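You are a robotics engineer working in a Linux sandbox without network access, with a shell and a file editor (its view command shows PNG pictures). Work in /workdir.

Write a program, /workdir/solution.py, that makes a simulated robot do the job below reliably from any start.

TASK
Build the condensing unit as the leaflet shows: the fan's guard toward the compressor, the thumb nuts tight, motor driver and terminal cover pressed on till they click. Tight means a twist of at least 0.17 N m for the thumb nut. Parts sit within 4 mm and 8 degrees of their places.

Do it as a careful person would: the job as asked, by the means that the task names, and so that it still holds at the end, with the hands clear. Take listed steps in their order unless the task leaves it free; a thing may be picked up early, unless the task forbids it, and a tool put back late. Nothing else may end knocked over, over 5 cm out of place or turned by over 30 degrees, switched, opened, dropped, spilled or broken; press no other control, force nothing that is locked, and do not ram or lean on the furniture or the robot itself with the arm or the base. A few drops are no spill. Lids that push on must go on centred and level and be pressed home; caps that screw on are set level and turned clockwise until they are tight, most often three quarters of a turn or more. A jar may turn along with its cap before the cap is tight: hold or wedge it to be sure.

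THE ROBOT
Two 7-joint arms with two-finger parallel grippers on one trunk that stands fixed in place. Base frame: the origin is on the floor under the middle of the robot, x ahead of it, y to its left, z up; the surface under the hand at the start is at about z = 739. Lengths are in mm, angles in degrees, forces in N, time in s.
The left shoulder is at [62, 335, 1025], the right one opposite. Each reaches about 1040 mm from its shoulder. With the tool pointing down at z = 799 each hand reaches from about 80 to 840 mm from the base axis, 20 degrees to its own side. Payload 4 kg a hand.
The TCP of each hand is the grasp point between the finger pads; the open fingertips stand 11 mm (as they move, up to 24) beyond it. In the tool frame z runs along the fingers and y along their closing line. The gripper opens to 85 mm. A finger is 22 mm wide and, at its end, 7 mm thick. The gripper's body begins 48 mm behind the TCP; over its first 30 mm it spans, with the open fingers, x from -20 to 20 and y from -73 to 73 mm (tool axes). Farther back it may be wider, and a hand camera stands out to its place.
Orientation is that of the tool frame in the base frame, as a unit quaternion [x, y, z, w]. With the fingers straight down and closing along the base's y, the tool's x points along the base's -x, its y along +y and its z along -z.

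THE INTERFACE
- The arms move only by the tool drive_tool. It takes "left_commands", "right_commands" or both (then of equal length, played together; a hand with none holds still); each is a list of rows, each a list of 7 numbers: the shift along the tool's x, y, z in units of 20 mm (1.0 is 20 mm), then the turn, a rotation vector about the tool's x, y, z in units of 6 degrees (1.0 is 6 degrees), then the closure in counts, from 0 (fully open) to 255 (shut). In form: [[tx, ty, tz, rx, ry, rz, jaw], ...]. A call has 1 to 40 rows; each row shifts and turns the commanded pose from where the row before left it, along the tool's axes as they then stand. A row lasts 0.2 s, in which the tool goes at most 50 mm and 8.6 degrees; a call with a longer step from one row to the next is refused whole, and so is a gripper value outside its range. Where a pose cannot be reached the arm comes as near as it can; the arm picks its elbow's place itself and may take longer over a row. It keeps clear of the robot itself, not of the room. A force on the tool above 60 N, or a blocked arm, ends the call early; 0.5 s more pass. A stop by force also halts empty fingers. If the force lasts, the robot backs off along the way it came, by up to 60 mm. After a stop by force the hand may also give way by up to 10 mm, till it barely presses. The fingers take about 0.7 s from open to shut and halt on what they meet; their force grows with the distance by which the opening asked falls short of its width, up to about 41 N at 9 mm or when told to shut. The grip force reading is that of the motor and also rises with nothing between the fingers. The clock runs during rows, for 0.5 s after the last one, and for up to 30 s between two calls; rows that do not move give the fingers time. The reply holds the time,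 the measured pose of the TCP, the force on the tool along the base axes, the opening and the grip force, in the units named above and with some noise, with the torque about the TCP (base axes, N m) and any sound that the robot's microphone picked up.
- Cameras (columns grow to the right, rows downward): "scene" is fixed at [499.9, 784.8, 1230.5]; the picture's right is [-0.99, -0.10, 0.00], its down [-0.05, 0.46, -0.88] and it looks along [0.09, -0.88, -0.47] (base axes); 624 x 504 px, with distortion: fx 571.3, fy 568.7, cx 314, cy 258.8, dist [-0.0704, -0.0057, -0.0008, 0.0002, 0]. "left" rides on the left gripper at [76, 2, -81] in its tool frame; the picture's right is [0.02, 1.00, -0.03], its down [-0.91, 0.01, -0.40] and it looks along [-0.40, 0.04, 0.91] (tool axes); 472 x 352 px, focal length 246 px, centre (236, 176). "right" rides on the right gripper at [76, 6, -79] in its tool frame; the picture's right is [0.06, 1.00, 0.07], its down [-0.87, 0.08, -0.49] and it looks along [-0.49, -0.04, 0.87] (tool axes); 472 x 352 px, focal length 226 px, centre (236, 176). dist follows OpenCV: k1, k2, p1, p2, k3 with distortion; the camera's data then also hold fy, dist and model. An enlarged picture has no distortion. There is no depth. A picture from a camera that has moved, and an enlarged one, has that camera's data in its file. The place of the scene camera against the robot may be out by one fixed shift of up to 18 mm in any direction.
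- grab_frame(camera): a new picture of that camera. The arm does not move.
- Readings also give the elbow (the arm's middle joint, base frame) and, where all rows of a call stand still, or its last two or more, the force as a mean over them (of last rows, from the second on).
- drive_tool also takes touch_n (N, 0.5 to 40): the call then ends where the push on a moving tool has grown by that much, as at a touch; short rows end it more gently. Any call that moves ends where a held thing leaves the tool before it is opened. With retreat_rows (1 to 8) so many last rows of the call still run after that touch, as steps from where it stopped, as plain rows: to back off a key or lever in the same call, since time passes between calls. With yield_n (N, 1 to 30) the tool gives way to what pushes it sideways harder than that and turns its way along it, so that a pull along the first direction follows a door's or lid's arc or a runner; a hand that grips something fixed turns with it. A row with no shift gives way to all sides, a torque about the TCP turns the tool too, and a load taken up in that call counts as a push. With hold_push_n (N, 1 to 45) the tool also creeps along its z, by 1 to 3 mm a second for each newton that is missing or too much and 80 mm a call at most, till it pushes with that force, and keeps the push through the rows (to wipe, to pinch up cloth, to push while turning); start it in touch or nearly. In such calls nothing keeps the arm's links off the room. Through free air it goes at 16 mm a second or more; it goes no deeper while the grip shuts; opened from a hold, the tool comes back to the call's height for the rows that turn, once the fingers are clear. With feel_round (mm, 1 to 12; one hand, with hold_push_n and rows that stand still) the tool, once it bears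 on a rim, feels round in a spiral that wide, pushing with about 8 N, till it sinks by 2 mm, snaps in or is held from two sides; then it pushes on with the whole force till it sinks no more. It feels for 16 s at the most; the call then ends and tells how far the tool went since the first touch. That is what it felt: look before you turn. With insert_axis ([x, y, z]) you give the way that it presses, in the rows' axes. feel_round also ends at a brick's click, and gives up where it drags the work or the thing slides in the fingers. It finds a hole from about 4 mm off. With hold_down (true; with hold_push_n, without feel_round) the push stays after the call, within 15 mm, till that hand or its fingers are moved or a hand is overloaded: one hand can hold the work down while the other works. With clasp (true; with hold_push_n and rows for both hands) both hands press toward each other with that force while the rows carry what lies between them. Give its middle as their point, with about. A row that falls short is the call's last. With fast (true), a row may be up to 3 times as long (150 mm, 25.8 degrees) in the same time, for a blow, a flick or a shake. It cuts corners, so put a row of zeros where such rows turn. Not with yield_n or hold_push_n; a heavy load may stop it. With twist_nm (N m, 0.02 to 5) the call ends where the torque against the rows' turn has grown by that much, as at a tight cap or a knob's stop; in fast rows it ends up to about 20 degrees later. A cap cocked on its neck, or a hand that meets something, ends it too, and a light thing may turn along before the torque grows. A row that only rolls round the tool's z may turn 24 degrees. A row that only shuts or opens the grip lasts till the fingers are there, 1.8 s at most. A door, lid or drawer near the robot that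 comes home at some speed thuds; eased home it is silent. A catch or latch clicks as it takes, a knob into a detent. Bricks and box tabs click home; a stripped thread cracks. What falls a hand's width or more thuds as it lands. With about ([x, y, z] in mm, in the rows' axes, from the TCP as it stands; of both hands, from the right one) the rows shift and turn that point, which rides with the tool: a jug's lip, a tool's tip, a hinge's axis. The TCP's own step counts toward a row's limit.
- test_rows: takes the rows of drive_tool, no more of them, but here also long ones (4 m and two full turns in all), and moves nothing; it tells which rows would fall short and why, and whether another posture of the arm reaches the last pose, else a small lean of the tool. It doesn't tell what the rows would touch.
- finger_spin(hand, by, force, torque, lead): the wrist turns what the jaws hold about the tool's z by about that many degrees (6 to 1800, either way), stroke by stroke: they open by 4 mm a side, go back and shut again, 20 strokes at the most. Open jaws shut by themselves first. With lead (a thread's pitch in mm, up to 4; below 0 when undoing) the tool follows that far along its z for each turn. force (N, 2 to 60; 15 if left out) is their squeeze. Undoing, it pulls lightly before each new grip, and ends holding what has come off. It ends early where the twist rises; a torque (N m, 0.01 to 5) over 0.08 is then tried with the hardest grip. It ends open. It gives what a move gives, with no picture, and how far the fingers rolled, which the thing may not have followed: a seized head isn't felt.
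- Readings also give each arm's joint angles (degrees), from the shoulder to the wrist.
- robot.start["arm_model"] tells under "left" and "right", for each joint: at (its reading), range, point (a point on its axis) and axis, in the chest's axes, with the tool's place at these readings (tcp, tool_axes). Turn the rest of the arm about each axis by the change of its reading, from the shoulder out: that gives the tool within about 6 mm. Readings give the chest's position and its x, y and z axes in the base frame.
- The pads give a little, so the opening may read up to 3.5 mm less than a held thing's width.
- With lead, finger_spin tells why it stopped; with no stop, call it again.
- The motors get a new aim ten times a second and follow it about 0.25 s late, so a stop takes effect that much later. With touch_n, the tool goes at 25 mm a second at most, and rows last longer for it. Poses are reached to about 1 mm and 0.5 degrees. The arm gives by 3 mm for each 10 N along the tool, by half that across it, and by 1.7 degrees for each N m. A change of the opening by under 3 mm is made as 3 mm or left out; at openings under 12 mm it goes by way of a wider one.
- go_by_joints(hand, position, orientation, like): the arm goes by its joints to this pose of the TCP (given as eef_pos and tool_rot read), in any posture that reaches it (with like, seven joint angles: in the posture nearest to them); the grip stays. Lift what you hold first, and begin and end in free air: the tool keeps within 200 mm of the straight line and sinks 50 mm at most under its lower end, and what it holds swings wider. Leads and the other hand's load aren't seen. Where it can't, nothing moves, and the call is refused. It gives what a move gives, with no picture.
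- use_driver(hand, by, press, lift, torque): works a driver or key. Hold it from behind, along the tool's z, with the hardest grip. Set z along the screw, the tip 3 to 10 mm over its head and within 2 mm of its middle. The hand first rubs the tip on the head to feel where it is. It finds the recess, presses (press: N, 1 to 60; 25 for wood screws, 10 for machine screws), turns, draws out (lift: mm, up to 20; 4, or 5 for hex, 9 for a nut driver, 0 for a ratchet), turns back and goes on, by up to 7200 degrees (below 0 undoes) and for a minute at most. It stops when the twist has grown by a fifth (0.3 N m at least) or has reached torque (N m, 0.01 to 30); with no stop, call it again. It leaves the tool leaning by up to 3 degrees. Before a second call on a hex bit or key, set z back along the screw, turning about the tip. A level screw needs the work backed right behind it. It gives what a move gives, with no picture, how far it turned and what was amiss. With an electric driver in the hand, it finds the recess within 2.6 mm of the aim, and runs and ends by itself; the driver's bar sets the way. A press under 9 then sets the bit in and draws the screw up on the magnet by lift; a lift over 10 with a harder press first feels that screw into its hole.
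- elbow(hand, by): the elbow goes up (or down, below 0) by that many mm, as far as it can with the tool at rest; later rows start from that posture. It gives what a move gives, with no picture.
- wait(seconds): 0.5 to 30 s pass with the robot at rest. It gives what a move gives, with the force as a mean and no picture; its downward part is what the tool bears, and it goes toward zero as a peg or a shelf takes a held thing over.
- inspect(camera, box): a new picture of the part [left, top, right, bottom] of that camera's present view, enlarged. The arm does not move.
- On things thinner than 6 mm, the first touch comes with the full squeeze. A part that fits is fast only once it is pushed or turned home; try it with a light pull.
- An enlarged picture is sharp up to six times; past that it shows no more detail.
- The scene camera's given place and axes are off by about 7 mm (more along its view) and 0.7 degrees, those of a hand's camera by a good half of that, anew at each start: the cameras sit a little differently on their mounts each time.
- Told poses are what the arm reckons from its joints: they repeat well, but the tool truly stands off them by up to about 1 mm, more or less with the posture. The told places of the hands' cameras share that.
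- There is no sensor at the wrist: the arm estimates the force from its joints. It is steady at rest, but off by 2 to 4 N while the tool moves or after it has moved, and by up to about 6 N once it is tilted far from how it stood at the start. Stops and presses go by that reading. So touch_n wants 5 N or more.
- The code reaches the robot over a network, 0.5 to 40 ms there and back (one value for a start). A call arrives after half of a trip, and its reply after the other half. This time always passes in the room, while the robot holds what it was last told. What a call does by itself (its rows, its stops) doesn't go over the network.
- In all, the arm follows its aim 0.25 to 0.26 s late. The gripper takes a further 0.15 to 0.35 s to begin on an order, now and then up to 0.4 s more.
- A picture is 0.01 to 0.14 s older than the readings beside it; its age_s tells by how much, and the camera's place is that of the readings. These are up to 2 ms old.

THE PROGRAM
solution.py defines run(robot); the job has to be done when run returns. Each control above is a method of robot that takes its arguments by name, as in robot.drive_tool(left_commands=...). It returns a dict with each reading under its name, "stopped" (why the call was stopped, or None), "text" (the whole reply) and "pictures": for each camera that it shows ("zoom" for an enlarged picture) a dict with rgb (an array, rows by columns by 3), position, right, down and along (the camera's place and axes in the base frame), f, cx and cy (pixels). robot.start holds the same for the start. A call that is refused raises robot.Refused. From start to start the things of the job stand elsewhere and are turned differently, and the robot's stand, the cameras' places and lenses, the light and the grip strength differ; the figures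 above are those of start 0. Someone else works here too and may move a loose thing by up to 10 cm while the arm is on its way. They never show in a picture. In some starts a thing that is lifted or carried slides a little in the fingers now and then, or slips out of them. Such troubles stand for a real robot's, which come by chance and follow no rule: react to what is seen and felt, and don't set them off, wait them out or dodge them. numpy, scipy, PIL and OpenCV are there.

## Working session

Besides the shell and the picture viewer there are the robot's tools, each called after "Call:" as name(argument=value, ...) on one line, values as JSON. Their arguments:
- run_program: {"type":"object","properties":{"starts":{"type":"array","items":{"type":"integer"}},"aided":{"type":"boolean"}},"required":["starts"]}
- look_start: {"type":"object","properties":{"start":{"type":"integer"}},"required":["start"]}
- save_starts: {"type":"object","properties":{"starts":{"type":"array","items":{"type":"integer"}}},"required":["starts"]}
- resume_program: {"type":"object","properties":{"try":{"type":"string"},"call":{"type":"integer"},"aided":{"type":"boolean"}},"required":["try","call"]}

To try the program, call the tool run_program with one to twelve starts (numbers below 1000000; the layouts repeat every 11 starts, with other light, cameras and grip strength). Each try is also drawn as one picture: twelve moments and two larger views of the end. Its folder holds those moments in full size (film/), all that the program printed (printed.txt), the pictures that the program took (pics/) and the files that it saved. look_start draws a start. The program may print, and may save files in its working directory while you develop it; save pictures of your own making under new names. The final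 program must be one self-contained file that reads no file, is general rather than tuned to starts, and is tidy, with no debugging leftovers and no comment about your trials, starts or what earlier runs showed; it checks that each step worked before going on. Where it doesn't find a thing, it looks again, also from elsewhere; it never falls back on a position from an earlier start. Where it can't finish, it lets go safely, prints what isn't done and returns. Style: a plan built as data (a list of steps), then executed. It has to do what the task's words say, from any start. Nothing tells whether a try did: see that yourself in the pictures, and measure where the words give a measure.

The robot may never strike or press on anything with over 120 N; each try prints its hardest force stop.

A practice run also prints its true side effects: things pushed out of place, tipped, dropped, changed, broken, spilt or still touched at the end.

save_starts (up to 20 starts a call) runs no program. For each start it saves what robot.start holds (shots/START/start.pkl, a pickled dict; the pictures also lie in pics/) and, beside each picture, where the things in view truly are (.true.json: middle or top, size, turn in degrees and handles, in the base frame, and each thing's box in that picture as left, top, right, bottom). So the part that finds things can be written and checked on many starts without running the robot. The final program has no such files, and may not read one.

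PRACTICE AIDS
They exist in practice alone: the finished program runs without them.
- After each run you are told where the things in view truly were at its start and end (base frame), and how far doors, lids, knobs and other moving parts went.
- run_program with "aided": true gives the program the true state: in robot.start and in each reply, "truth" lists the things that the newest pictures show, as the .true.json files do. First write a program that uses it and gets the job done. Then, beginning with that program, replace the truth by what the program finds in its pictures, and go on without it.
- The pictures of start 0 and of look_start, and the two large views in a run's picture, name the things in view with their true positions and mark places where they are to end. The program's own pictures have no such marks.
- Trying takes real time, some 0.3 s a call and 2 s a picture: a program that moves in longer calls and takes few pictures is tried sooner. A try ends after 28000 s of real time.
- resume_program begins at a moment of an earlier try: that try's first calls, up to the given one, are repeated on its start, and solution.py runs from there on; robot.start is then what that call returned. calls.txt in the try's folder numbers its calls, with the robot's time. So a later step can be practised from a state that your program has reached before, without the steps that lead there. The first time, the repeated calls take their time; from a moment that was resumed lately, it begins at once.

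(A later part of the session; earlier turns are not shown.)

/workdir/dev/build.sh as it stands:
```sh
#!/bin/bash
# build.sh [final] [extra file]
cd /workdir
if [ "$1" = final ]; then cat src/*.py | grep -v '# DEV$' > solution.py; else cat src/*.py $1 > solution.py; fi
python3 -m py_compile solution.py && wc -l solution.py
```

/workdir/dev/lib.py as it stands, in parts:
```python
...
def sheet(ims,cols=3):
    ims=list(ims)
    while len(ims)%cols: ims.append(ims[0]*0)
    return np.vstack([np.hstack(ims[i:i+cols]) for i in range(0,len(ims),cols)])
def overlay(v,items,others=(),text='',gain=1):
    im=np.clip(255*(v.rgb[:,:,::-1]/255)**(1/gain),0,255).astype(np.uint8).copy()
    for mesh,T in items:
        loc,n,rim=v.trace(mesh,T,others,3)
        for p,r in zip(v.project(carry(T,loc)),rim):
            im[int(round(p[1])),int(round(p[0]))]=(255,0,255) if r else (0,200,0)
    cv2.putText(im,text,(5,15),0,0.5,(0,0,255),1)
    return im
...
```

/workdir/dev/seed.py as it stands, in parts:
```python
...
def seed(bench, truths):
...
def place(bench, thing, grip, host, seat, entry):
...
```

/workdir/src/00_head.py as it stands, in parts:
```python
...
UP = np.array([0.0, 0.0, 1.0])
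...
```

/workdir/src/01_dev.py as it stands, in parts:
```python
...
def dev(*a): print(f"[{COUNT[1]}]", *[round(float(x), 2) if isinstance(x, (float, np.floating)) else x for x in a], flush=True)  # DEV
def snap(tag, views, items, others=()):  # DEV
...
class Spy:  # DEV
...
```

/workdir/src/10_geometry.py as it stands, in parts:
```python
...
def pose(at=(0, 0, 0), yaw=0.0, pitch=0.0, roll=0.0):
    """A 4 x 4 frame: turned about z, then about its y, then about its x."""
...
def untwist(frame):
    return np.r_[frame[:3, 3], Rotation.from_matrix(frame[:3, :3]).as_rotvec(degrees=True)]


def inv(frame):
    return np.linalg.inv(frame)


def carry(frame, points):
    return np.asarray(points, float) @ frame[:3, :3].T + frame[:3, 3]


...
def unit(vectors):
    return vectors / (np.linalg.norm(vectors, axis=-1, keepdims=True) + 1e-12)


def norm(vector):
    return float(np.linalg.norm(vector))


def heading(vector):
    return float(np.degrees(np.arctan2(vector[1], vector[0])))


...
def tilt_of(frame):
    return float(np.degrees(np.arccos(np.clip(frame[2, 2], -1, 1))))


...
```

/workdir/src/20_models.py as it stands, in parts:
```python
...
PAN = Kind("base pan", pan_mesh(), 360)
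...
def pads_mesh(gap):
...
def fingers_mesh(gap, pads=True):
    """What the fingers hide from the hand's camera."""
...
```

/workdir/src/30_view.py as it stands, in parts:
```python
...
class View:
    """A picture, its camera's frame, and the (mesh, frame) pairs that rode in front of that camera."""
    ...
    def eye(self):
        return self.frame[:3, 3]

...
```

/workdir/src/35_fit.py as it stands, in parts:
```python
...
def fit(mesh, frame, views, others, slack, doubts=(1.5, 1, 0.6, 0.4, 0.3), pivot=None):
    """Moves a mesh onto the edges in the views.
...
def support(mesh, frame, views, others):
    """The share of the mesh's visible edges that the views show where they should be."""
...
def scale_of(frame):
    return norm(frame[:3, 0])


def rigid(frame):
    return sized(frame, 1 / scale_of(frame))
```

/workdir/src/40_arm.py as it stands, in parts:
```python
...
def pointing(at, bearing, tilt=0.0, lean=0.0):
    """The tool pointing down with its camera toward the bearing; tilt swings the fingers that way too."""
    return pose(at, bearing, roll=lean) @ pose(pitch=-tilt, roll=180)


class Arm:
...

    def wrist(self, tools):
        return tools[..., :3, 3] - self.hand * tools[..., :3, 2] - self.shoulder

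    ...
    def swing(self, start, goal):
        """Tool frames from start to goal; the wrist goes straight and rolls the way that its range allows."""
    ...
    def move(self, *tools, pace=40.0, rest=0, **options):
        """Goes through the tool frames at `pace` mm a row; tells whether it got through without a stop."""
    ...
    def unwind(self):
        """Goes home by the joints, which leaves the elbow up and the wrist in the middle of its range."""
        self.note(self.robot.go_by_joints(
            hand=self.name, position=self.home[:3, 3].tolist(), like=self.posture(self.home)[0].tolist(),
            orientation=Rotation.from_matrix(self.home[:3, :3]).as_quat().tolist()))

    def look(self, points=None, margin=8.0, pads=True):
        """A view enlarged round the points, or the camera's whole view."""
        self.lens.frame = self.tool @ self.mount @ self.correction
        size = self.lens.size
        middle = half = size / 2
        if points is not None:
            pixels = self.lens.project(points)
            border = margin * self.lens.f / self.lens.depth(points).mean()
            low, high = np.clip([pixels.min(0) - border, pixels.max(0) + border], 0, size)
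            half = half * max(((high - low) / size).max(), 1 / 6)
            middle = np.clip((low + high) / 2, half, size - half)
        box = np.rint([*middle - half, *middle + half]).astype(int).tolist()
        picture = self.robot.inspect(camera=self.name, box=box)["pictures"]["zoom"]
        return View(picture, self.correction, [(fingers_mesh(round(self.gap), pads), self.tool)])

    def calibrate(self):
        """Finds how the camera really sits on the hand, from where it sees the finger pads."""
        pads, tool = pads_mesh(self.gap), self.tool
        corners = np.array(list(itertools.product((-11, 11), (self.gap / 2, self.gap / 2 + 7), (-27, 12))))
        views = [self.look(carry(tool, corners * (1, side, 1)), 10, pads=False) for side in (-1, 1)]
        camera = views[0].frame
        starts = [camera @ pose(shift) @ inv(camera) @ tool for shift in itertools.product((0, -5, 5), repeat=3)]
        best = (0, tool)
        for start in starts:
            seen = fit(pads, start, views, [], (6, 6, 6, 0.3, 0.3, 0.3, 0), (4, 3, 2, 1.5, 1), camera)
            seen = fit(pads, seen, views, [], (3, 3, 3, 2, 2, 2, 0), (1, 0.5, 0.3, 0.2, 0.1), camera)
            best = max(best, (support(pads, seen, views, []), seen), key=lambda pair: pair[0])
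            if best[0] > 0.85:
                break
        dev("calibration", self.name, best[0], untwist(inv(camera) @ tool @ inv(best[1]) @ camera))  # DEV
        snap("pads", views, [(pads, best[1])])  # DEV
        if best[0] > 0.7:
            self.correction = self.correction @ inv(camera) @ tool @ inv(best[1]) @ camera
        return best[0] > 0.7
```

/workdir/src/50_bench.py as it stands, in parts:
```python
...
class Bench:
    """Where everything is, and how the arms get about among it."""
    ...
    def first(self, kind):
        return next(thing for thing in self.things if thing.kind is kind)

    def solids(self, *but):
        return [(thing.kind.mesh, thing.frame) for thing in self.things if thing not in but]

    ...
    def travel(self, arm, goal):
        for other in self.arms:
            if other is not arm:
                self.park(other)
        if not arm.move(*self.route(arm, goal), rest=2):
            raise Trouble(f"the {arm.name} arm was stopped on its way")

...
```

View /workdir/view/s.png

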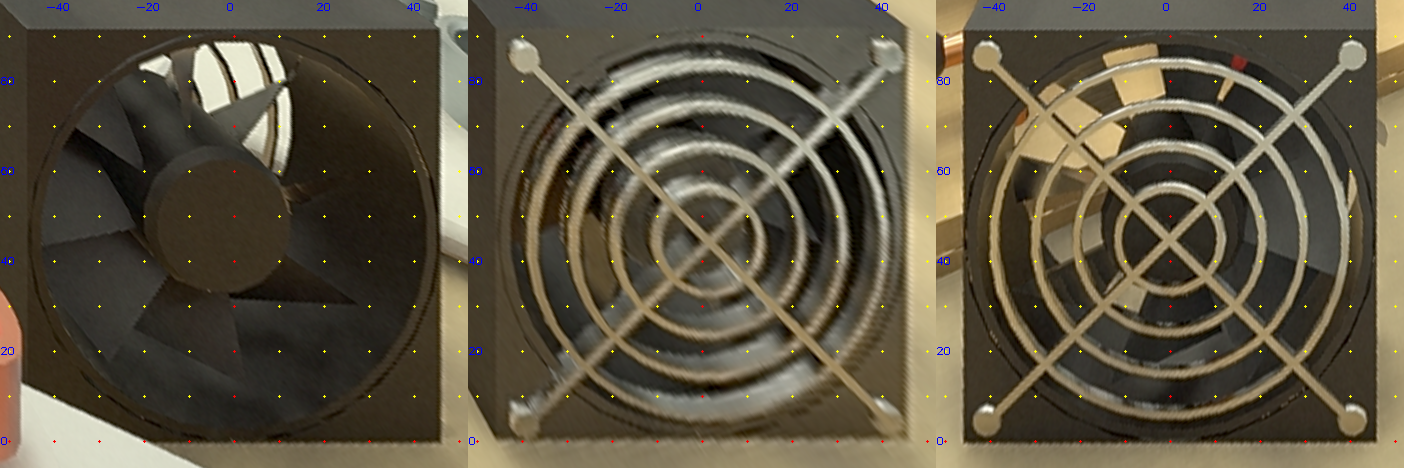

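```bash
cd /workdir && python3 - <<'EOF'
p='/workdir/src/40_arm.py'; s=open(p).read()
s=s[:s.index('    def calibrate(self):')]+'''    def look_at_pads(self):
        """Views of the two finger pads, in the tool's frame."""
        corners = np.array(list(itertools.product((-11, 11), (self.gap / 2, self.gap / 2 + 7), (-27, 12))))
        views = [self.look(carry(self.tool, corners * (1, side, 1)), 10) for side in (-1, 1)]
        for view in views:
            view.frame = inv(self.tool) @ view.frame
            view.covers = [(fingers_mesh(round(self.gap), pads=False), np.eye(4))]
        return views

    def calibrate(self, views):
        """Finds how the camera really sits on the hand, from where it sees the finger pads."""
        pads, camera = pads_mesh(self.gap), self.mount
        best = 0.6, np.eye(4)
        for shift in itertools.product((0, -5, 5), repeat=3):
            seen = camera @ pose(shift) @ inv(camera)
            seen = fit(pads, seen, views, [], (6, 6, 6, 0.3, 0.3, 0.3, 0), (4, 3, 2, 1.5, 1), camera)
            seen = fit(pads, seen, views, [], (3, 3, 3, 2, 2, 2, 0), (1, 0.5, 0.3, 0.2, 0.1), camera)
            best = max(best, (support(pads, seen, views, []), seen), key=lambda pair: pair[0])
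            if best[0] > 0.88:
                break
        self.correction = inv(camera) @ inv(best[1]) @ camera
        dev("calibration", self.name, best[0], untwist(self.correction))  # DEV
        snap("pads", views[:2], [(pads, best[1])])  # DEV
'''
s=s.replace("def look(self, points=None, margin=8.0, pads=True):","def look(self, points=None, margin=8.0):").replace("fingers_mesh(round(self.gap), pads), self.tool","fingers_mesh(round(self.gap)), self.tool")
s=s.replace('''    def wrist(self, tools):''','''    def vantage(self, place, height=300.0):
        """A tool frame from which the camera looks down on a place, past the fingers."""
        way = (place - self.shoulder) * (1, 1, 0)
        out = np.clip(norm(way) - 0.4 * height, 450, 800)
        at = self.shoulder * (1, 1, 0) + out * unit(way) + (place[2] + height) * UP
        return pointing(at, heading(way), 38)

    def wrist(self, tools):''')
open(p,'w').write(s)
EOF
cat >> src/01_dev.py <<'EOF'
def pack(v): return dict(frame=v.frame, f=v.f, centre=v.centre, png=cv2.imencode('.png', v.rgb.astype(np.uint8))[1], tool=v.covers[0][1])  # DEV
EOF
cat >> dev/lib.py <<'EOF'
def unpack(d,gap=85,pads=True,C=np.eye(4)):
    v=View.__new__(View); v.frame=d['frame']@C; v.f=d['f']; v.centre=d['centre']; v.rgb=cv2.imdecode(d['png'],1).astype(np.float32); v.size=np.array(v.rgb.shape[1::-1]); v.maps={}
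    v.covers=[(fingers_mesh(gap,pads),d['tool'])]; return v
EOF
cat > dev/x3.py <<'EOF'
def run(robot):
    robot = Spy(robot)
    bench = Bench(robot)
    D = dict(wide=[], pads={}, zoom=[], mount={}, truth=[robot.start['truth']])
    for a in bench.arms: a.unwind()
    for a in bench.arms:
        D['pads'][a.name] = []; D['mount'][a.name] = (a.mount, a.gap)
        for bearing in (45, 10, -25):
            b = bearing * a.side
            a.move(*a.swing(a.tool, pointing(a.shoulder + carry(pose(yaw=b), (500, 0, 70)), b, 38)), rest=2)
            D['wide'].append((a.name, pack(a.look()))); D['truth'].append(robot.truth)
            D['pads'][a.name] += [pack(v) for v in a.look_at_pads()]
        a.move(*a.swing(a.tool, a.home))
    seed(bench, D['truth'])
    for t in sorted(bench.things, key=lambda t: t.at[1]):
        a = min(bench.arms, key=lambda a: norm(a.shoulder - t.at))
        goal = a.vantage(t.at)
        if norm(goal[:3, 3] - a.tool[:3, 3]) > 130 or t.kind is PAN: bench.travel(a, goal)
        D['zoom'].append((a.name, t.kind.name, t.frame, pack(a.look(t.corners, 14))))
        if t.kind is PAN:
            bench.travel(a, a.vantage(t.at, 140))
            D['zoom'].append((a.name, t.kind.name, t.frame, pack(a.look(t.corners, 6))))
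    pickle.dump(D, open('survey.pkl', 'wb'))
EOF
dev/build.sh "dev/seed.py dev/x3.py"
```

```text
975 solution.py
```

Call:
run_program(starts=[0,1,2,3,4,5,6,7,8,9,10], aided=true)

```text
start 0: the program ran to its end; ended at 72 s after 54 calls; force stops 0; side effects: none; picture: runs/018_start0/film.png
truly, at the start (base frame, mm): compressor mount middle [553.0, -300.0, 746.0], turned -79.0 degrees; compressor mount middle [604.0, -345.0, 746.0], turned -85.0 degrees; compressor mount middle [514.0, -421.0, 746.0], turned -91.0 degrees; small compressor middle [696.0, -388.0, 792.0], turned -118.0 degrees; guarded fan middle [699.0, 115.0, 782.0], turned -120.0 degrees; finned condenser middle [689.0, 255.0, 806.0], turned 88.0 degrees; small receiver middle [751.0, 195.0, 806.0], turned -68.0 degrees; discharge pipe middle [691.0, 315.0, 764.0], turned 178.0 degrees; liquid pipe middle [636.0, 195.0, 765.0], turned 178.0 degrees; thumb nut middle [481.0, -259.0, 746.0], turned -94.0 degrees; thumb nut middle [607.0, -547.0, 746.0], turned -70.0 degrees; thumb nut middle [555.0, -381.0, 746.0], turned -90.0 degrees; terminal cover middle [498.0, -304.0, 747.0], turned -121.0 degrees; motor driver middle [707.0, -522.0, 762.0], turned -25.0 degrees; base pan middle [742.0, -101.0, 759.0], turned -80.0 degrees; leaflet middle [931.0, -515.0, 863.0], turned -123.0 degrees
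truly, at the end (base frame, mm): compressor mount middle [553.0, -300.0, 746.0], turned -79.0 degrees; compressor mount middle [604.0, -345.0, 746.0], turned -85.0 degrees; compressor mount middle [514.0, -421.0, 746.0], turned -91.0 degrees; small compressor middle [696.0, -388.0, 792.0], turned -118.0 degrees; guarded fan middle [699.0, 115.0, 782.0], turned -120.0 degrees; finned condenser middle [689.0, 255.0, 806.0], turned 88.0 degrees; small receiver middle [751.0, 195.0, 806.0], turned -68.0 degrees; discharge pipe middle [691.0, 315.0, 764.0], turned 178.0 degrees; liquid pipe middle [636.0, 195.0, 765.0], turned 178.0 degrees; thumb nut middle [481.0, -259.0, 746.0], turned -94.0 degrees; thumb nut middle [607.0, -547.0, 746.0], turned -70.0 degrees; thumb nut middle [555.0, -381.0, 746.0], turned -90.0 degrees; terminal cover middle [498.0, -304.0, 747.0], turned -121.0 degrees; motor driver middle [707.0, -522.0, 762.0], turned -25.0 degrees; parts board middle [689.0, 251.0, 746.0], turned -92.0 degrees

start 1: the program ran to its end; ended at 93 s after 59 calls; force stops 0; side effects: none; picture: runs/018_start1/film.png
truly, at the start (base frame, mm): compressor mount middle [699.0, -69.0, 742.0], turned -41.0 degrees; compressor mount middle [750.0, -162.0, 742.0], turned -111.0 degrees; compressor mount middle [611.0, -159.0, 742.0], turned -110.0 degrees; small compressor middle [879.0, -108.0, 791.0], turned -62.0 degrees; guarded fan middle [653.0, 343.0, 781.0], turned -78.0 degrees; finned condenser middle [606.0, 511.0, 806.0], turned 89.0 degrees; small receiver middle [674.0, 448.0, 806.0], turned -68.0 degrees; discharge pipe middle [608.0, 575.0, 762.0], turned 179.0 degrees; liquid pipe middle [550.0, 446.0, 763.0], turned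 179.0 degrees; thumb nut middle [685.0, -131.0, 742.0], turned -90.0 degrees; thumb nut middle [556.0, -6.0, 742.0], turned -91.0 degrees; thumb nut middle [627.0, -247.0, 742.0], turned -97.0 degrees; terminal cover middle [697.0, -214.0, 743.0], turned -95.0 degrees; motor driver middle [929.0, -252.0, 759.0], turned 13.0 degrees; parts board middle [606.0, 507.0, 742.0], turned -91.0 degrees; base pan middle [766.0, 165.0, 756.0], turned -127.0 degrees
truly, at the end (base frame, mm): compressor mount middle [699.0, -69.0, 742.0], turned -41.0 degrees; compressor mount middle [750.0, -162.0, 742.0], turned -111.0 degrees; compressor mount middle [611.0, -159.0, 742.0], turned -110.0 degrees; small compressor middle [879.0, -108.0, 791.0], turned -62.0 degrees; guarded fan middle [653.0, 343.0, 781.0], turned -78.0 degrees; finned condenser middle [606.0, 511.0, 806.0], turned 89.0 degrees; small receiver middle [674.0, 448.0, 806.0], turned -68.0 degrees; discharge pipe middle [608.0, 575.0, 762.0], turned 179.0 degrees; liquid pipe middle [550.0, 446.0, 763.0], turned 179.0 degrees; thumb nut middle [685.0, -131.0, 742.0], turned -90.0 degrees; thumb nut middle [556.0, -6.0, 742.0], turned -91.0 degrees; thumb nut middle [627.0, -247.0, 742.0], turned -97.0 degrees; terminal cover middle [697.0, -214.0, 743.0], turned -95.0 degrees; motor driver middle [929.0, -252.0, 759.0], turned 13.0 degrees; parts board middle [606.0, 507.0, 742.0], turned -91.0 degrees

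start 2: the program ran to its end; ended at 78 s after 56 calls; force stops 0; side effects: none; picture: runs/018_start2/film.png
truly, at the start (base frame, mm): compressor mount middle [600.0, -98.0, 743.0], turned -90.0 degrees; compressor mount middle [643.0, -213.0, 743.0], turned -92.0 degrees; compressor mount middle [650.0, -422.0, 743.0], turned -136.0 degrees; small compressor middle [763.0, -293.0, 791.0], turned -72.0 degrees; guarded fan middle [848.0, 171.0, 780.0], turned -76.0 degrees; finned condenser middle [652.0, 307.0, 805.0], turned 84.0 degrees; small receiver middle [712.0, 240.0, 805.0], turned 63.0 degrees; discharge pipe middle [659.0, 370.0, 762.0], turned 174.0 degrees; liquid pipe middle [592.0, 248.0, 763.0], turned 174.0 degrees; thumb nut middle [538.0, -136.0, 743.0], turned -56.0 degrees; thumb nut middle [523.0, -239.0, 743.0], turned -75.0 degrees; thumb nut middle [483.0, -389.0, 743.0], turned -126.0 degrees; terminal cover middle [606.0, -403.0, 744.0], turned -89.0 degrees; motor driver middle [780.0, -428.0, 760.0], turned 15.0 degrees; parts board middle [652.0, 304.0, 743.0], turned -96.0 degrees; base pan middle [764.0, -47.0, 756.0], turned -82.0 degrees
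truly, at the end (base frame, mm): compressor mount middle [600.0, -98.0, 743.0], turned -90.0 degrees; compressor mount middle [643.0, -213.0, 743.0], turned -92.0 degrees; compressor mount middle [650.0, -422.0, 743.0], turned -136.0 degrees; small compressor middle [763.0, -293.0, 791.0], turned -72.0 degrees; guarded fan middle [848.0, 171.0, 780.0], turned -76.0 degrees; finned condenser middle [652.0, 307.0, 805.0], turned 84.0 degrees; small receiver middle [712.0, 240.0, 805.0], turned 63.0 degrees; discharge pipe middle [659.0, 370.0, 762.0], turned 174.0 degrees; liquid pipe middle [592.0, 248.0, 763.0], turned 174.0 degrees; thumb nut middle [538.0, -136.0, 743.0], turned -56.0 degrees; thumb nut middle [523.0, -239.0, 743.0], turned -75.0 degrees; thumb nut middle [483.0, -389.0, 743.0], turned -126.0 degrees; terminal cover middle [606.0, -403.0, 744.0], turned -89.0 degrees; motor driver middle [780.0, -428.0, 760.0], turned 15.0 degrees; parts board middle [652.0, 304.0, 743.0], turned -96.0 degrees

start 3: the program ran to its end; ended at 84 s after 57 calls; force stops 0; side effects: none; picture: runs/018_start3/film.png
truly, at the start (base frame, mm): compressor mount middle [569.0, 12.0, 753.0], turned -56.0 degrees; compressor mount middle [632.0, -164.0, 753.0], turned -92.0 degrees; compressor mount middle [679.0, -150.0, 753.0], turned -51.0 degrees; small compressor middle [828.0, -114.0, 799.0], turned -91.0 degrees; guarded fan middle [666.0, 349.0, 789.0], turned -96.0 degrees; finned condenser middle [677.0, 495.0, 812.0], turned 79.0 degrees; small receiver middle [728.0, 427.0, 812.0], turned 65.0 degrees; discharge pipe middle [688.0, 554.0, 771.0], turned 169.0 degrees; liquid pipe middle [615.0, 445.0, 772.0], turned 169.0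 degrees; thumb nut middle [540.0, -52.0, 753.0], turned -64.0 degrees; thumb nut middle [580.0, -51.0, 753.0], turned -62.0 degrees; thumb nut middle [556.0, -150.0, 753.0], turned -48.0 degrees; terminal cover middle [691.0, -195.0, 754.0], turned -91.0 degrees; motor driver middle [903.0, -262.0, 769.0], turned -37.0 degrees; base pan middle [684.0, 140.0, 766.0], turned -80.0 degrees; parts board middle [676.0, 492.0, 753.0], turned -101.0 degrees
truly, at the end (base frame, mm): compressor mount middle [569.0, 12.0, 753.0], turned -56.0 degrees; compressor mount middle [632.0, -164.0, 753.0], turned -92.0 degrees; compressor mount middle [679.0, -150.0, 753.0], turned -51.0 degrees; small compressor middle [828.0, -114.0, 799.0], turned -91.0 degrees; guarded fan middle [666.0, 349.0, 789.0], turned -96.0 degrees; finned condenser middle [677.0, 495.0, 812.0], turned 79.0 degrees; small receiver middle [728.0, 427.0, 812.0], turned 65.0 degrees; discharge pipe middle [688.0, 554.0, 771.0], turned 169.0 degrees; liquid pipe middle [615.0, 445.0, 772.0], turned 169.0 degrees; thumb nut middle [540.0, -52.0, 753.0], turned -64.0 degrees; thumb nut middle [580.0, -51.0, 753.0], turned -62.0 degrees; thumb nut middle [556.0, -150.0, 753.0], turned -48.0 degrees; terminal cover middle [691.0, -195.0, 754.0], turned -91.0 degrees; motor driver middle [903.0, -262.0, 769.0], turned -37.0 degrees; parts board middle [676.0, 492.0, 753.0], turned -101.0 degrees

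start 4: the program ran to its end; ended at 80 s after 57 calls; force stops 0; side effects: none; picture: runs/018_start4/film.png
truly, at the start (base frame, mm): compressor mount middle [554.0, -301.0, 745.0], turned -58.0 degrees; compressor mount middle [534.0, -137.0, 745.0], turned -71.0 degrees; compressor mount middle [606.0, -256.0, 745.0], turned -89.0 degrees; small compressor middle [775.0, -236.0, 795.0], turned -80.0 degrees; guarded fan middle [671.0, 231.0, 784.0], turned -95.0 degrees; finned condenser middle [710.0, 373.0, 810.0], turned 89.0 degrees; small receiver middle [778.0, 307.0, 810.0], turned 67.0 degrees; discharge pipe middle [711.0, 438.0, 765.0], turned 179.0 degrees; liquid pipe middle [651.0, 306.0, 766.0], turned 179.0 degrees; thumb nut middle [583.0, -209.0, 745.0], turned -94.0 degrees; thumb nut middle [537.0, -248.0, 745.0], turned -114.0 degrees; thumb nut middle [577.0, -104.0, 745.0], turned -105.0 degrees; terminal cover middle [635.0, -414.0, 746.0], turned -101.0 degrees; motor driver middle [764.0, -341.0, 762.0], turned 10.0 degrees; base pan middle [752.0, 13.0, 759.0], turned -80.0 degrees; parts board middle [710.0, 368.0, 744.0], turned -91.0 degrees
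truly, at the end (base frame, mm): compressor mount middle [554.0, -301.0, 745.0], turned -58.0 degrees; compressor mount middle [534.0, -137.0, 745.0], turned -71.0 degrees; compressor mount middle [606.0, -256.0, 745.0], turned -89.0 degrees; small compressor middle [775.0, -236.0, 795.0], turned -80.0 degrees; guarded fan middle [671.0, 231.0, 784.0], turned -95.0 degrees; finned condenser middle [710.0, 373.0, 810.0], turned 89.0 degrees; small receiver middle [778.0, 307.0, 810.0], turned 67.0 degrees; discharge pipe middle [711.0, 438.0, 765.0], turned 179.0 degrees; liquid pipe middle [651.0, 306.0, 766.0], turned 179.0 degrees; thumb nut middle [583.0, -209.0, 745.0], turned -94.0 degrees; thumb nut middle [537.0, -248.0, 745.0], turned -114.0 degrees; thumb nut middle [577.0, -104.0, 745.0], turned -105.0 degrees; terminal cover middle [635.0, -414.0, 746.0], turned -101.0 degrees; motor driver middle [764.0, -341.0, 762.0], turned 10.0 degrees; parts board middle [710.0, 368.0, 744.0], turned -91.0 degrees

start 5: the program ran to its end; ended at 73 s after 54 calls; force stops 0; side effects: none; picture: runs/018_start5/film.png
truly, at the start (base frame, mm): compressor mount middle [629.0, -245.0, 752.0], turned -69.0 degrees; compressor mount middle [566.0, -268.0, 752.0], turned -98.0 degrees; compressor mount middle [604.0, -350.0, 752.0], turned -105.0 degrees; small compressor middle [729.0, -256.0, 801.0], turned -99.0 degrees; guarded fan middle [810.0, 173.0, 790.0], turned -93.0 degrees; finned condenser middle [680.0, 336.0, 815.0], turned 96.0 degrees; small receiver middle [754.0, 281.0, 815.0], turned -153.0 degrees; discharge pipe middle [674.0, 400.0, 771.0], turned -174.0 degrees; liquid pipe middle [632.0, 265.0, 772.0], turned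 -173.0 degrees; thumb nut middle [506.0, -164.0, 752.0], turned -102.0 degrees; thumb nut middle [537.0, -235.0, 752.0], turned -84.0 degrees; thumb nut middle [543.0, -384.0, 752.0], turned -63.0 degrees; terminal cover middle [654.0, -371.0, 753.0], turned -96.0 degrees; motor driver middle [676.0, -441.0, 769.0], turned 41.0 degrees; parts board middle [681.0, 332.0, 752.0], turned -84.0 degrees; base pan middle [738.0, -18.0, 766.0], turned -95.0 degrees
truly, at the end (base frame, mm): compressor mount middle [629.0, -245.0, 752.0], turned -69.0 degrees; compressor mount middle [566.0, -268.0, 752.0], turned -98.0 degrees; compressor mount middle [604.0, -350.0, 752.0], turned -105.0 degrees; small compressor middle [729.0, -256.0, 801.0], turned -99.0 degrees; guarded fan middle [810.0, 173.0, 790.0], turned -93.0 degrees; finned condenser middle [680.0, 336.0, 815.0], turned 96.0 degrees; small receiver middle [754.0, 281.0, 815.0], turned -153.0 degrees; discharge pipe middle [674.0, 400.0, 771.0], turned -174.0 degrees; liquid pipe middle [632.0, 265.0, 772.0], turned -173.0 degrees; thumb nut middle [506.0, -164.0, 752.0], turned -102.0 degrees; thumb nut middle [537.0, -235.0, 752.0], turned -84.0 degrees; thumb nut middle [543.0, -384.0, 752.0], turned -63.0 degrees; terminal cover middle [654.0, -371.0, 753.0], turned -96.0 degrees; motor driver middle [676.0, -441.0, 769.0], turned 41.0 degrees; parts board middle [681.0, 332.0, 752.0], turned -84.0 degrees

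start 6: the program ran to its end; ended at 75 s after 55 calls; force stops 0; side effects: none; picture: runs/018_start6/film.png
truly, at the start (base frame, mm): compressor mount middle [658.0, -324.0, 750.0], turned -98.0 degrees; compressor mount middle [553.0, -303.0, 750.0], turned -69.0 degrees; compressor mount middle [592.0, -364.0, 750.0], turned -77.0 degrees; small compressor middle [761.0, -356.0, 799.0], turned -104.0 degrees; guarded fan middle [775.0, 130.0, 788.0], turned -99.0 degrees; finned condenser middle [712.0, 325.0, 813.0], turned 86.0 degrees; small receiver middle [776.0, 258.0, 813.0], turned -69.0 degrees; discharge pipe middle [717.0, 389.0, 769.0], turned 176.0 degrees; liquid pipe middle [653.0, 263.0, 770.0], turned 176.0 degrees; thumb nut middle [514.0, -210.0, 750.0], turned -73.0 degrees; thumb nut middle [484.0, -299.0, 750.0], turned -102.0 degrees; thumb nut middle [523.0, -384.0, 750.0], turned -120.0 degrees; terminal cover middle [474.0, -412.0, 751.0], turned -74.0 degrees; motor driver middle [666.0, -496.0, 767.0], turned -33.0 degrees; base pan middle [720.0, -90.0, 763.0], turned -103.0 degrees
truly, at the end (base frame, mm): compressor mount middle [658.0, -324.0, 750.0], turned -98.0 degrees; compressor mount middle [553.0, -303.0, 750.0], turned -69.0 degrees; compressor mount middle [592.0, -364.0, 750.0], turned -77.0 degrees; small compressor middle [761.0, -356.0, 799.0], turned -104.0 degrees; guarded fan middle [775.0, 130.0, 788.0], turned -99.0 degrees; finned condenser middle [712.0, 325.0, 813.0], turned 86.0 degrees; small receiver middle [776.0, 258.0, 813.0], turned -69.0 degrees; discharge pipe middle [717.0, 389.0, 769.0], turned 176.0 degrees; liquid pipe middle [653.0, 263.0, 770.0], turned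 176.0 degrees; thumb nut middle [514.0, -210.0, 750.0], turned -73.0 degrees; thumb nut middle [484.0, -299.0, 750.0], turned -102.0 degrees; thumb nut middle [523.0, -384.0, 750.0], turned -120.0 degrees; terminal cover middle [474.0, -412.0, 751.0], turned -74.0 degrees; motor driver middle [666.0, -496.0, 767.0], turned -33.0 degrees; parts board middle [712.0, 321.0, 749.0], turned -94.0 degrees

start 7: the program ran to its end; ended at 85 s after 58 calls; force stops 0; side effects: none; picture: runs/018_start7/film.png
truly, at the start (base frame, mm): compressor mount middle [631.0, -245.0, 754.0], turned -86.0 degrees; compressor mount middle [602.0, -32.0, 754.0], turned -126.0 degrees; compressor mount middle [627.0, -74.0, 754.0], turned -73.0 degrees; small compressor middle [833.0, -124.0, 806.0], turned -54.0 degrees; guarded fan middle [705.0, 345.0, 795.0], turned -74.0 degrees; finned condenser middle [678.0, 525.0, 822.0], turned 75.0 degrees; small receiver middle [730.0, 442.0, 822.0], turned 102.0 degrees; discharge pipe middle [696.0, 591.0, 775.0], turned 165.0 degrees; liquid pipe middle [602.0, 473.0, 776.0], turned 165.0 degrees; thumb nut middle [534.0, -83.0, 754.0], turned -78.0 degrees; thumb nut middle [716.0, -78.0, 754.0], turned -119.0 degrees; thumb nut middle [620.0, -146.0, 754.0], turned -81.0 degrees; terminal cover middle [723.0, -275.0, 755.0], turned -118.0 degrees; motor driver middle [824.0, -271.0, 772.0], turned 10.0 degrees; base pan middle [730.0, 138.0, 769.0], turned -83.0 degrees
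truly, at the end (base frame, mm): compressor mount middle [631.0, -245.0, 754.0], turned -86.0 degrees; compressor mount middle [602.0, -32.0, 754.0], turned -126.0 degrees; compressor mount middle [627.0, -74.0, 754.0], turned -73.0 degrees; small compressor middle [833.0, -124.0, 806.0], turned -54.0 degrees; guarded fan middle [705.0, 345.0, 795.0], turned -74.0 degrees; finned condenser middle [678.0, 525.0, 822.0], turned 75.0 degrees; small receiver middle [730.0, 442.0, 822.0], turned 102.0 degrees; discharge pipe middle [696.0, 591.0, 775.0], turned 165.0 degrees; liquid pipe middle [602.0, 473.0, 776.0], turned 165.0 degrees; thumb nut middle [534.0, -83.0, 754.0], turned -78.0 degrees; thumb nut middle [716.0, -78.0, 754.0], turned -119.0 degrees; thumb nut middle [620.0, -146.0, 754.0], turned -81.0 degrees; terminal cover middle [723.0, -275.0, 755.0], turned -118.0 degrees; motor driver middle [824.0, -271.0, 772.0], turned 10.0 degrees; parts board middle [677.0, 521.0, 753.0], turned -105.0 degrees

start 8: the program ran to its end; ended at 86 s after 58 calls; force stops 0; side effects: none; picture: runs/018_start8/film.png
truly, at the start (base frame, mm): compressor mount middle [503.0, -256.0, 741.0], turned -84.0 degrees; compressor mount middle [598.0, -221.0, 741.0], turned -120.0 degrees; compressor mount middle [532.0, -225.0, 741.0], turned -137.0 degrees; small compressor middle [757.0, -272.0, 787.0], turned -85.0 degrees; guarded fan middle [792.0, 213.0, 777.0], turned -94.0 degrees; finned condenser middle [716.0, 393.0, 801.0], turned 55.0 degrees; small receiver middle [735.0, 307.0, 801.0], turned 66.0 degrees; discharge pipe middle [752.0, 442.0, 759.0], turned 145.0 degrees; liquid pipe middle [638.0, 372.0, 760.0], turned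 145.0 degrees; thumb nut middle [538.0, -140.0, 741.0], turned -62.0 degrees; thumb nut middle [546.0, -301.0, 741.0], turned -88.0 degrees; thumb nut middle [743.0, -176.0, 741.0], turned -103.0 degrees; terminal cover middle [617.0, -399.0, 742.0], turned -119.0 degrees; motor driver middle [721.0, -391.0, 757.0], turned -15.0 degrees; base pan middle [728.0, 14.0, 754.0], turned -94.0 degrees; parts board middle [714.0, 390.0, 740.0], turned -125.0 degrees
truly, at the end (base frame, mm): compressor mount middle [503.0, -256.0, 741.0], turned -84.0 degrees; compressor mount middle [598.0, -221.0, 741.0], turned -120.0 degrees; compressor mount middle [532.0, -225.0, 741.0], turned -137.0 degrees; small compressor middle [757.0, -272.0, 787.0], turned -85.0 degrees; guarded fan middle [792.0, 213.0, 777.0], turned -94.0 degrees; finned condenser middle [716.0, 393.0, 801.0], turned 55.0 degrees; small receiver middle [735.0, 307.0, 801.0], turned 66.0 degrees; discharge pipe middle [752.0, 442.0, 759.0], turned 145.0 degrees; liquid pipe middle [638.0, 372.0, 760.0], turned 145.0 degrees; thumb nut middle [538.0, -140.0, 741.0], turned -62.0 degrees; thumb nut middle [546.0, -301.0, 741.0], turned -88.0 degrees; thumb nut middle [743.0, -176.0, 741.0], turned -103.0 degrees; terminal cover middle [617.0, -399.0, 742.0], turned -119.0 degrees; motor driver middle [721.0, -391.0, 757.0], turned -15.0 degrees; parts board middle [714.0, 390.0, 740.0], turned -125.0 degrees

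start 9: the program ran to its end; ended at 72 s after 54 calls; force stops 0; side effects: none; picture: runs/018_start9/film.png
truly, at the start (base frame, mm): compressor mount middle [484.0, 213.0, 746.0], turned -57.0 degrees; compressor mount middle [588.0, 276.0, 746.0], turned -17.0 degrees; compressor mount middle [544.0, 156.0, 746.0], turned -70.0 degrees; small compressor middle [783.0, 341.0, 795.0], turned -60.0 degrees; guarded fan middle [393.0, 640.0, 784.0], turned -45.0 degrees; finned condenser middle [385.0, 845.0, 809.0], turned 127.0 degrees; small receiver middle [477.0, 836.0, 809.0], turned -141.0 degrees; discharge pipe middle [346.0, 896.0, 765.0], turned -143.0 degrees; liquid pipe middle [380.0, 758.0, 766.0], turned -143.0 degrees; thumb nut middle [695.0, 234.0, 746.0], turned -38.0 degrees; thumb nut middle [605.0, 189.0, 746.0], turned -88.0 degrees; thumb nut middle [606.0, 99.0, 746.0], turned -54.0 degrees; terminal cover middle [652.0, 52.0, 747.0], turned -37.0 degrees; motor driver middle [883.0, 279.0, 763.0], turned 27.0 degrees; base pan middle [523.0, 436.0, 759.0], turned -13.0 degrees; parts board middle [387.0, 841.0, 745.0], turned -53.0 degrees
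truly, at the end (base frame, mm): compressor mount middle [484.0, 213.0, 746.0], turned -57.0 degrees; compressor mount middle [588.0, 276.0, 746.0], turned -17.0 degrees; compressor mount middle [544.0, 156.0, 746.0], turned -70.0 degrees; small compressor middle [783.0, 341.0, 795.0], turned -60.0 degrees; guarded fan middle [393.0, 640.0, 784.0], turned -45.0 degrees; finned condenser middle [385.0, 845.0, 809.0], turned 127.0 degrees; small receiver middle [477.0, 836.0, 809.0], turned -141.0 degrees; discharge pipe middle [346.0, 896.0, 765.0], turned -143.0 degrees; liquid pipe middle [380.0, 758.0, 766.0], turned -143.0 degrees; thumb nut middle [695.0, 234.0, 746.0], turned -38.0 degrees; thumb nut middle [605.0, 189.0, 746.0], turned -88.0 degrees; thumb nut middle [606.0, 99.0, 746.0], turned -54.0 degrees; terminal cover middle [652.0, 52.0, 747.0], turned -37.0 degrees; motor driver middle [883.0, 279.0, 763.0], turned 27.0 degrees; parts board middle [387.0, 841.0, 745.0], turned -53.0 degrees

start 10: the program ran to its end; ended at 71 s after 54 calls; force stops 0; side effects: none; picture: runs/018_start10/film.png
truly, at the start (base frame, mm): compressor mount middle [501.0, -182.0, 749.0], turned -94.0 degrees; compressor mount middle [563.0, -372.0, 749.0], turned -94.0 degrees; compressor mount middle [574.0, -415.0, 749.0], turned -78.0 degrees; small compressor middle [695.0, -446.0, 800.0], turned -108.0 degrees; guarded fan middle [738.0, 82.0, 789.0], turned -107.0 degrees; finned condenser middle [726.0, 243.0, 815.0], turned 86.0 degrees; small receiver middle [794.0, 172.0, 815.0], turned 78.0 degrees; discharge pipe middle [731.0, 311.0, 769.0], turned 176.0 degrees; liquid pipe middle [663.0, 177.0, 770.0], turned 176.0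 degrees; thumb nut middle [484.0, -534.0, 749.0], turned -130.0 degrees; thumb nut middle [455.0, -356.0, 749.0], turned -78.0 degrees; thumb nut middle [533.0, -437.0, 749.0], turned -99.0 degrees; terminal cover middle [547.0, -309.0, 750.0], turned -129.0 degrees; motor driver middle [610.0, -556.0, 767.0], turned -21.0 degrees
truly, at the end (base frame, mm): compressor mount middle [501.0, -182.0, 749.0], turned -94.0 degrees; compressor mount middle [563.0, -372.0, 749.0], turned -94.0 degrees; compressor mount middle [574.0, -415.0, 749.0], turned -78.0 degrees; small compressor middle [695.0, -446.0, 800.0], turned -108.0 degrees; guarded fan middle [738.0, 82.0, 789.0], turned -107.0 degrees; finned condenser middle [726.0, 243.0, 815.0], turned 86.0 degrees; small receiver middle [794.0, 172.0, 815.0], turned 78.0 degrees; discharge pipe middle [731.0, 311.0, 769.0], turned 176.0 degrees; liquid pipe middle [663.0, 177.0, 770.0], turned 176.0 degrees; thumb nut middle [484.0, -534.0, 749.0], turned -130.0 degrees; thumb nut middle [455.0, -356.0, 749.0], turned -78.0 degrees; thumb nut middle [533.0, -437.0, 749.0], turned -99.0 degrees; terminal cover middle [547.0, -309.0, 750.0], turned -129.0 degrees; motor driver middle [610.0, -556.0, 767.0], turned -21.0 degrees; parts board middle [726.0, 239.0, 748.0], turned -94.0 degrees
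```

```bash
cd /workdir && cat >> dev/lib.py <<'EOF'
exec(open('/workdir/dev/seed.py').read().split('def save')[0])
class FakeRobot:
    def __init__(s,n): s.start=pickle.load(open(f'/workdir/shots/{n%11}/start.pkl','rb'))
    def grab_frame(s,camera): return s.start
def load_survey(n,run='018'):
    D=pickle.load(open(f'/workdir/runs/{run}_start{n}/survey.pkl','rb'))
    b=Bench(FakeRobot(n)); seed(b,D['truth'])
    cf=f'/workdir/dev/cal_{run}_{n}.pkl'
    if not os.path.exists(cf):
        for a in b.arms:
            a.mount,a.gap=D['mount'][a.name]; a.calibrate([unpack(d,pads=False) for d in D['pads'][a.name]])
        pickle.dump({a.name:a.correction for a in b.arms},open(cf,'wb'))
    C=pickle.load(open(cf,'rb'))
    return b,[unpack(d,C=C[a]) for a,d in D['wide']],[(k,T,unpack(d,C=C[a])) for a,k,T,d in D['zoom']]
EOF
cat > dev/t.py <<'EOF'
exec(open('dev/lib.py').read())
ims=[]
for n in range(11):
    b,wide,zoom=load_survey(n)
    pan=b.first(PAN); V=[v for k,T,v in zoom if k=='base pan']
    f=fit(PAN.mesh,pan.frame,V,b.solids(pan),(5,5,5,.2,.2,3,3),(3,2,1,.6,.4,.3))
    print(n,'   pan',f[:3,3]-pan.at,round(scale_of(f),4),round(b.scale,4),round(tilt_of(rigid(f)),2),round(support(PAN.mesh,f,V,b.solids(pan)),2))
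    ims+=[cv2.resize(v.rgb[:,60:412,::-1].astype(np.uint8),(100,100),interpolation=cv2.INTER_AREA) for k,T,v in sorted(zoom,key=lambda z:z[0]) if k not in('parts board',)][1:]
cv2.imwrite('view/s.png',sheet(ims,15))
EOF
time python3 dev/t.py
```

```text
[0] calibration left 0.94 [-0.82 -0.68  2.51  0.09 -0.01 -0.46]
[0] calibration right 0.91 [ 2.76 -4.29 -3.17  0.91  0.21  0.19]
0    pan [0.23 0.12 1.99] 0.9363 0.9406 0.1 0.8
[0] calibration left 0.84 [-0.91 -1.78 -9.14  0.11  0.42  0.08]
[0] calibration right 0.91 [-6.82  0.23 -1.01 -0.49  0.26  0.28]
1    pan [0.57 0.96 1.18] 1.0028 1.0031 0.04 0.77
[0] calibration left 0.81 [ 1.43 -2.12  7.66  0.14  0.13  0.15]
[0] calibration right 0.91 [-3.5   0.6  -4.19  0.07  0.31  0.01]
2    pan [-0.11 -0.73 -0.02] 0.9805 0.9812 0.07 0.8
[0] calibration left 0.88 [ 3.34 -0.95 -6.47  0.    0.04 -0.39]
[0] calibration right 0.85 [-3.55  0.86 -3.35 -0.33  0.2  -0.09]
3    pan [-0.07  0.43  1.93] 0.922 0.9281 0.13 0.79
[0] calibration left 0.91 [ 5.42 -6.74  5.17 -0.19 -0.19 -0.08]
[0] calibration right 0.92 [ 2.14  3.06 -2.59 -0.   -0.01  0.16]
4    pan [-0.83  1.42  0.89] 1.024 1.0281 0.26 0.76
[0] calibration left 0.85 [ 2.26 -0.35  0.12  0.05 -0.1   0.5 ]
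[0] calibration right 0.87 [ 0.99  1.59 -7.61  0.42 -0.1   0.05]
5    pan [-0.44 -0.62 -0.76] 1.0041 1.0031 0.05 0.77
[0] calibration left 0.83 [-0.17 -1.64 -6.04 -0.35  0.13  0.21]
[0] calibration right 0.84 [-2.75  4.55  3.83  0.08 -0.08  0.07]
6    pan [ 1.32 -0.76  1.75] 1.0012 1.0031 0.04 0.78
[0] calibration left 0.89 [ 2.91 -1.79 -6.28  0.18 -0.06 -0.26]
[0] calibration right 0.96 [ 0.63 -1.61  2.27  0.03  0.28 -0.13]
7    pan [-0.04 -0.14  2.1 ] 1.0683 1.075 0.13 0.8
[0] calibration left 0.85 [  1.11  -4.28 -12.37   0.11   0.06  -0.71]
[0] calibration right 0.93 [-6.36 -5.64  4.28 -0.08  0.17 -0.08]
8    pan [-1.   -1.97 -3.98] 0.9616 0.95 0.19 0.7
[0] calibration left 0.75 [-2.83 -0.52 -7.09 -0.53 -0.12 -0.05]
[0] calibration right 0.87 [ 2.9  -0.86 -1.61  0.1   0.34 -0.14]
9    pan [-0.49 -0.14 -1.33] 1.0138 1.0094 0.17 0.74
[0] calibration left 0.9 [ 2.09 -0.5  -2.35 -0.22  0.57 -0.46]
[0] calibration right 0.82 [ -0.24  -2.19 -11.08  -0.15  -0.08  -0.54]
10    pan [-1.14  0.25 -1.18] 1.0634 1.0594 0.09 0.75
real	1m28.527s
user	1m31.356s
sys	0m0.080s
```

View /workdir/view/s.png

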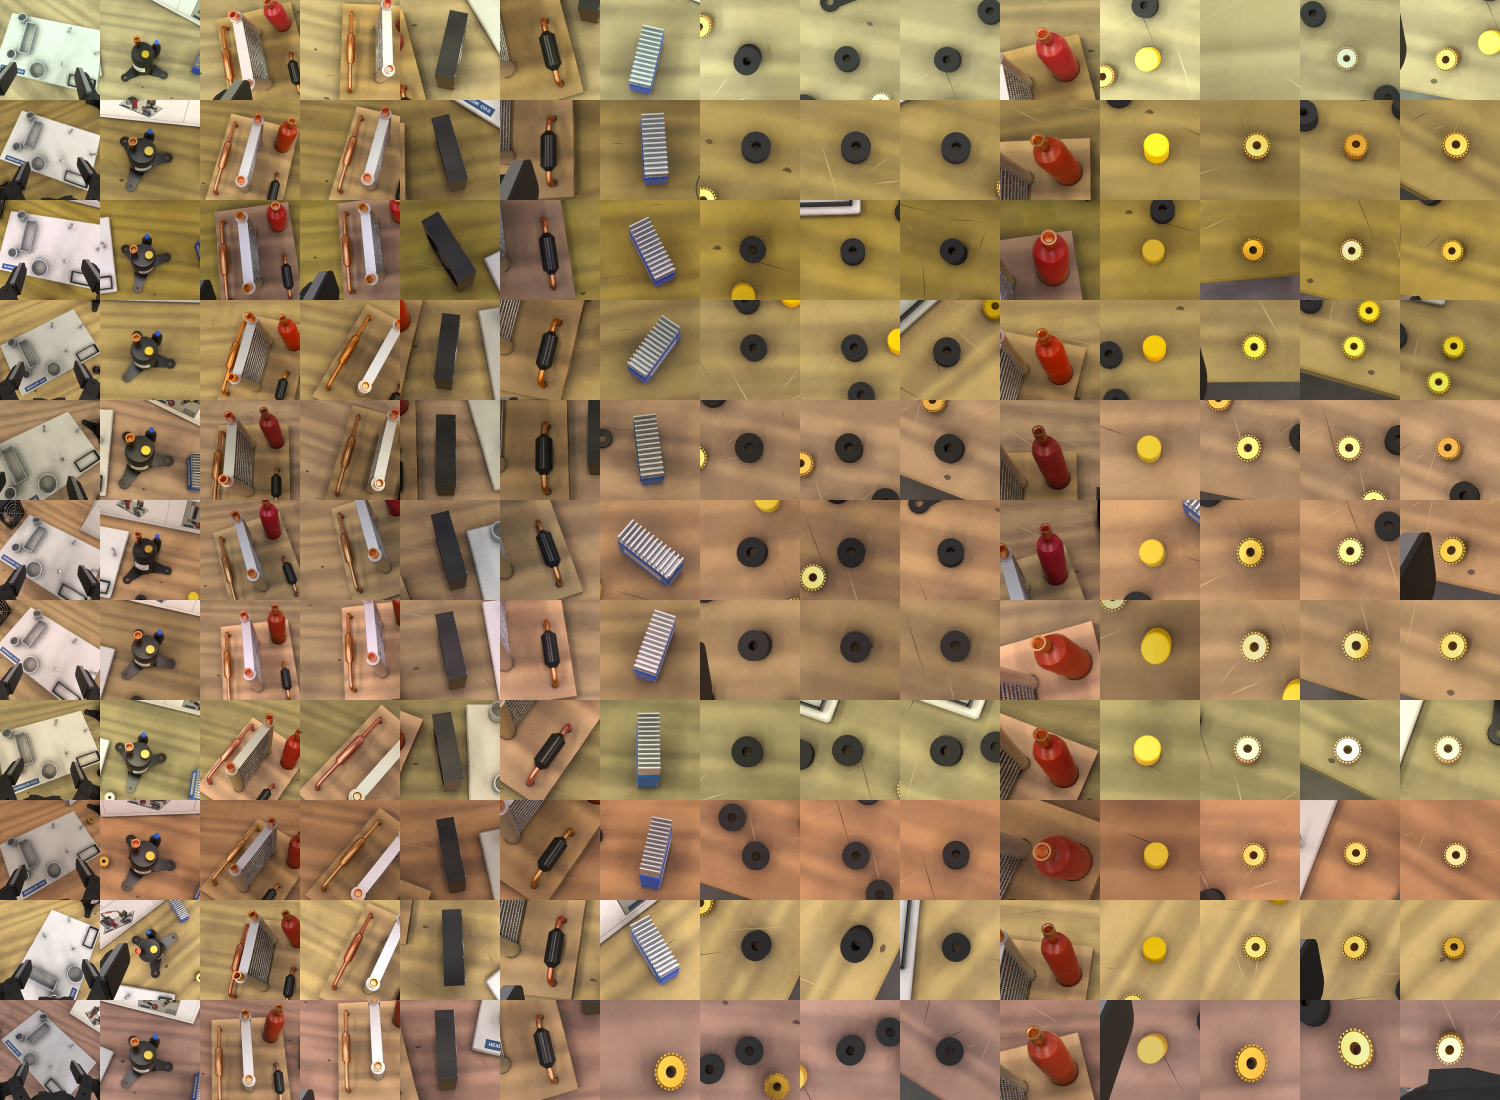

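```bash
cd /workdir && cat > dev/t.py <<'EOF'
exec(open('dev/lib.py').read())
ims=[]
for n in range(11):
    b,wide,zoom=load_survey(n)
    pan=b.first(PAN); V=[v for k,T,v in zoom if k=='base pan']
    F=[fit(PAN.mesh,pan.frame,[v],b.solids(pan),(5,5,9,1,1,3,0),(3,2,1,.6,.4,.3)) for v in V]
    d=[v.eye[2]-f[2,3] for v,f in zip(V,F)]; k=(V[0].eye[2]-V[1].eye[2])/(d[0]-d[1])
    print(n,*[untwist(inv(pose(pan.at))@f@inv(pan.frame)@pose(pan.at)) for f in F],'level err',round(V[0].eye[2]-k*d[0]-b.level,2),[round(support(PAN.mesh,f,[v],b.solids(pan)),2) for v,f in zip(V,F)])
for n,a in ((9,'left'),(8,'left'),(2,'left')):
    D=pickle.load(open(f'/workdir/runs/018_start{n}/survey.pkl','rb')); C=pickle.load(open(f'dev/cal_018_{n}.pkl','rb'))[a]
    ims+=[overlay(unpack(d,pads=False,C=C),[(pads_mesh(D['mount'][a][1]),np.eye(4))],gain=1.5) for d in D['pads'][a][2:4]]
cv2.imwrite('view/s.png',sheet(ims,2))
EOF
time python3 dev/t.py | sed 's/np.float64//g'
```

```text
0 [ 0.74  0.24  0.33  0.13 -0.14  0.53] [ 0.19  0.36  0.43  0.14 -0.1   0.53] level err 0.57 [(0.78), (0.8)]
1 [ 0.62  0.91  1.05 -0.06 -0.12  0.14] [ 0.57  1.02  0.99  0.04 -0.02  0.14] level err 0.89 [(0.74), (0.77)]
2 [-0.07 -0.78 -0.56  0.    0.13 -0.05] [-0.01 -0.5  -0.06 -0.01  0.07 -0.07] level err 0.74 [(0.81), (0.81)]
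3 [ 0.65  0.38 -0.59 -0.27 -0.1   0.43] [ 0.09  0.26 -0.26 -0.18  0.19  0.39] level err 0.27 [(0.76), (0.81)]
4 [-0.56  2.11 -0.75  0.23  0.2  -0.33] [-0.7   1.2   0.08  0.32  0.26 -0.34] level err 1.36 [(0.78), (0.87)]
5 [-0.63 -0.74 -1.27  0.05 -0.    0.49] [-0.32 -0.59 -0.24  0.03  0.13  0.47] level err 1.41 [(0.73), (0.79)]
6 [ 1.57 -0.92  0.84  0.06 -0.15 -0.32] [ 1.37 -0.47  1.1  -0.01 -0.1  -0.33] level err 1.51 [(0.74), (0.81)]
7 [ 0.64 -0.33 -0.22  0.01  0.17 -0.17] [ 0.12 -0.19  0.21 -0.06  0.08 -0.23] level err 0.93 [(0.79), (0.83)]
8 [-2.29 -1.98 -0.66 -0.39  0.48  0.51] [-1.22 -1.17 -0.29 -0.3   0.56  0.48] level err 0.32 [(0.77), (0.84)]
9 [-0.91 -0.57 -0.74 -0.56  0.35  0.37] [-0.45  0.02 -0.06 -0.37  0.22  0.37] level err 1.04 [(0.71), (0.81)]
10 [-1.77  0.38 -0.06  0.01  0.37  0.51] [-1.08  0.14  0.07  0.05  0.31  0.52] level err 0.27 [(0.74), (0.75)]
real	0m3.052s
user	0m5.760s
sys	0m0.104s
```

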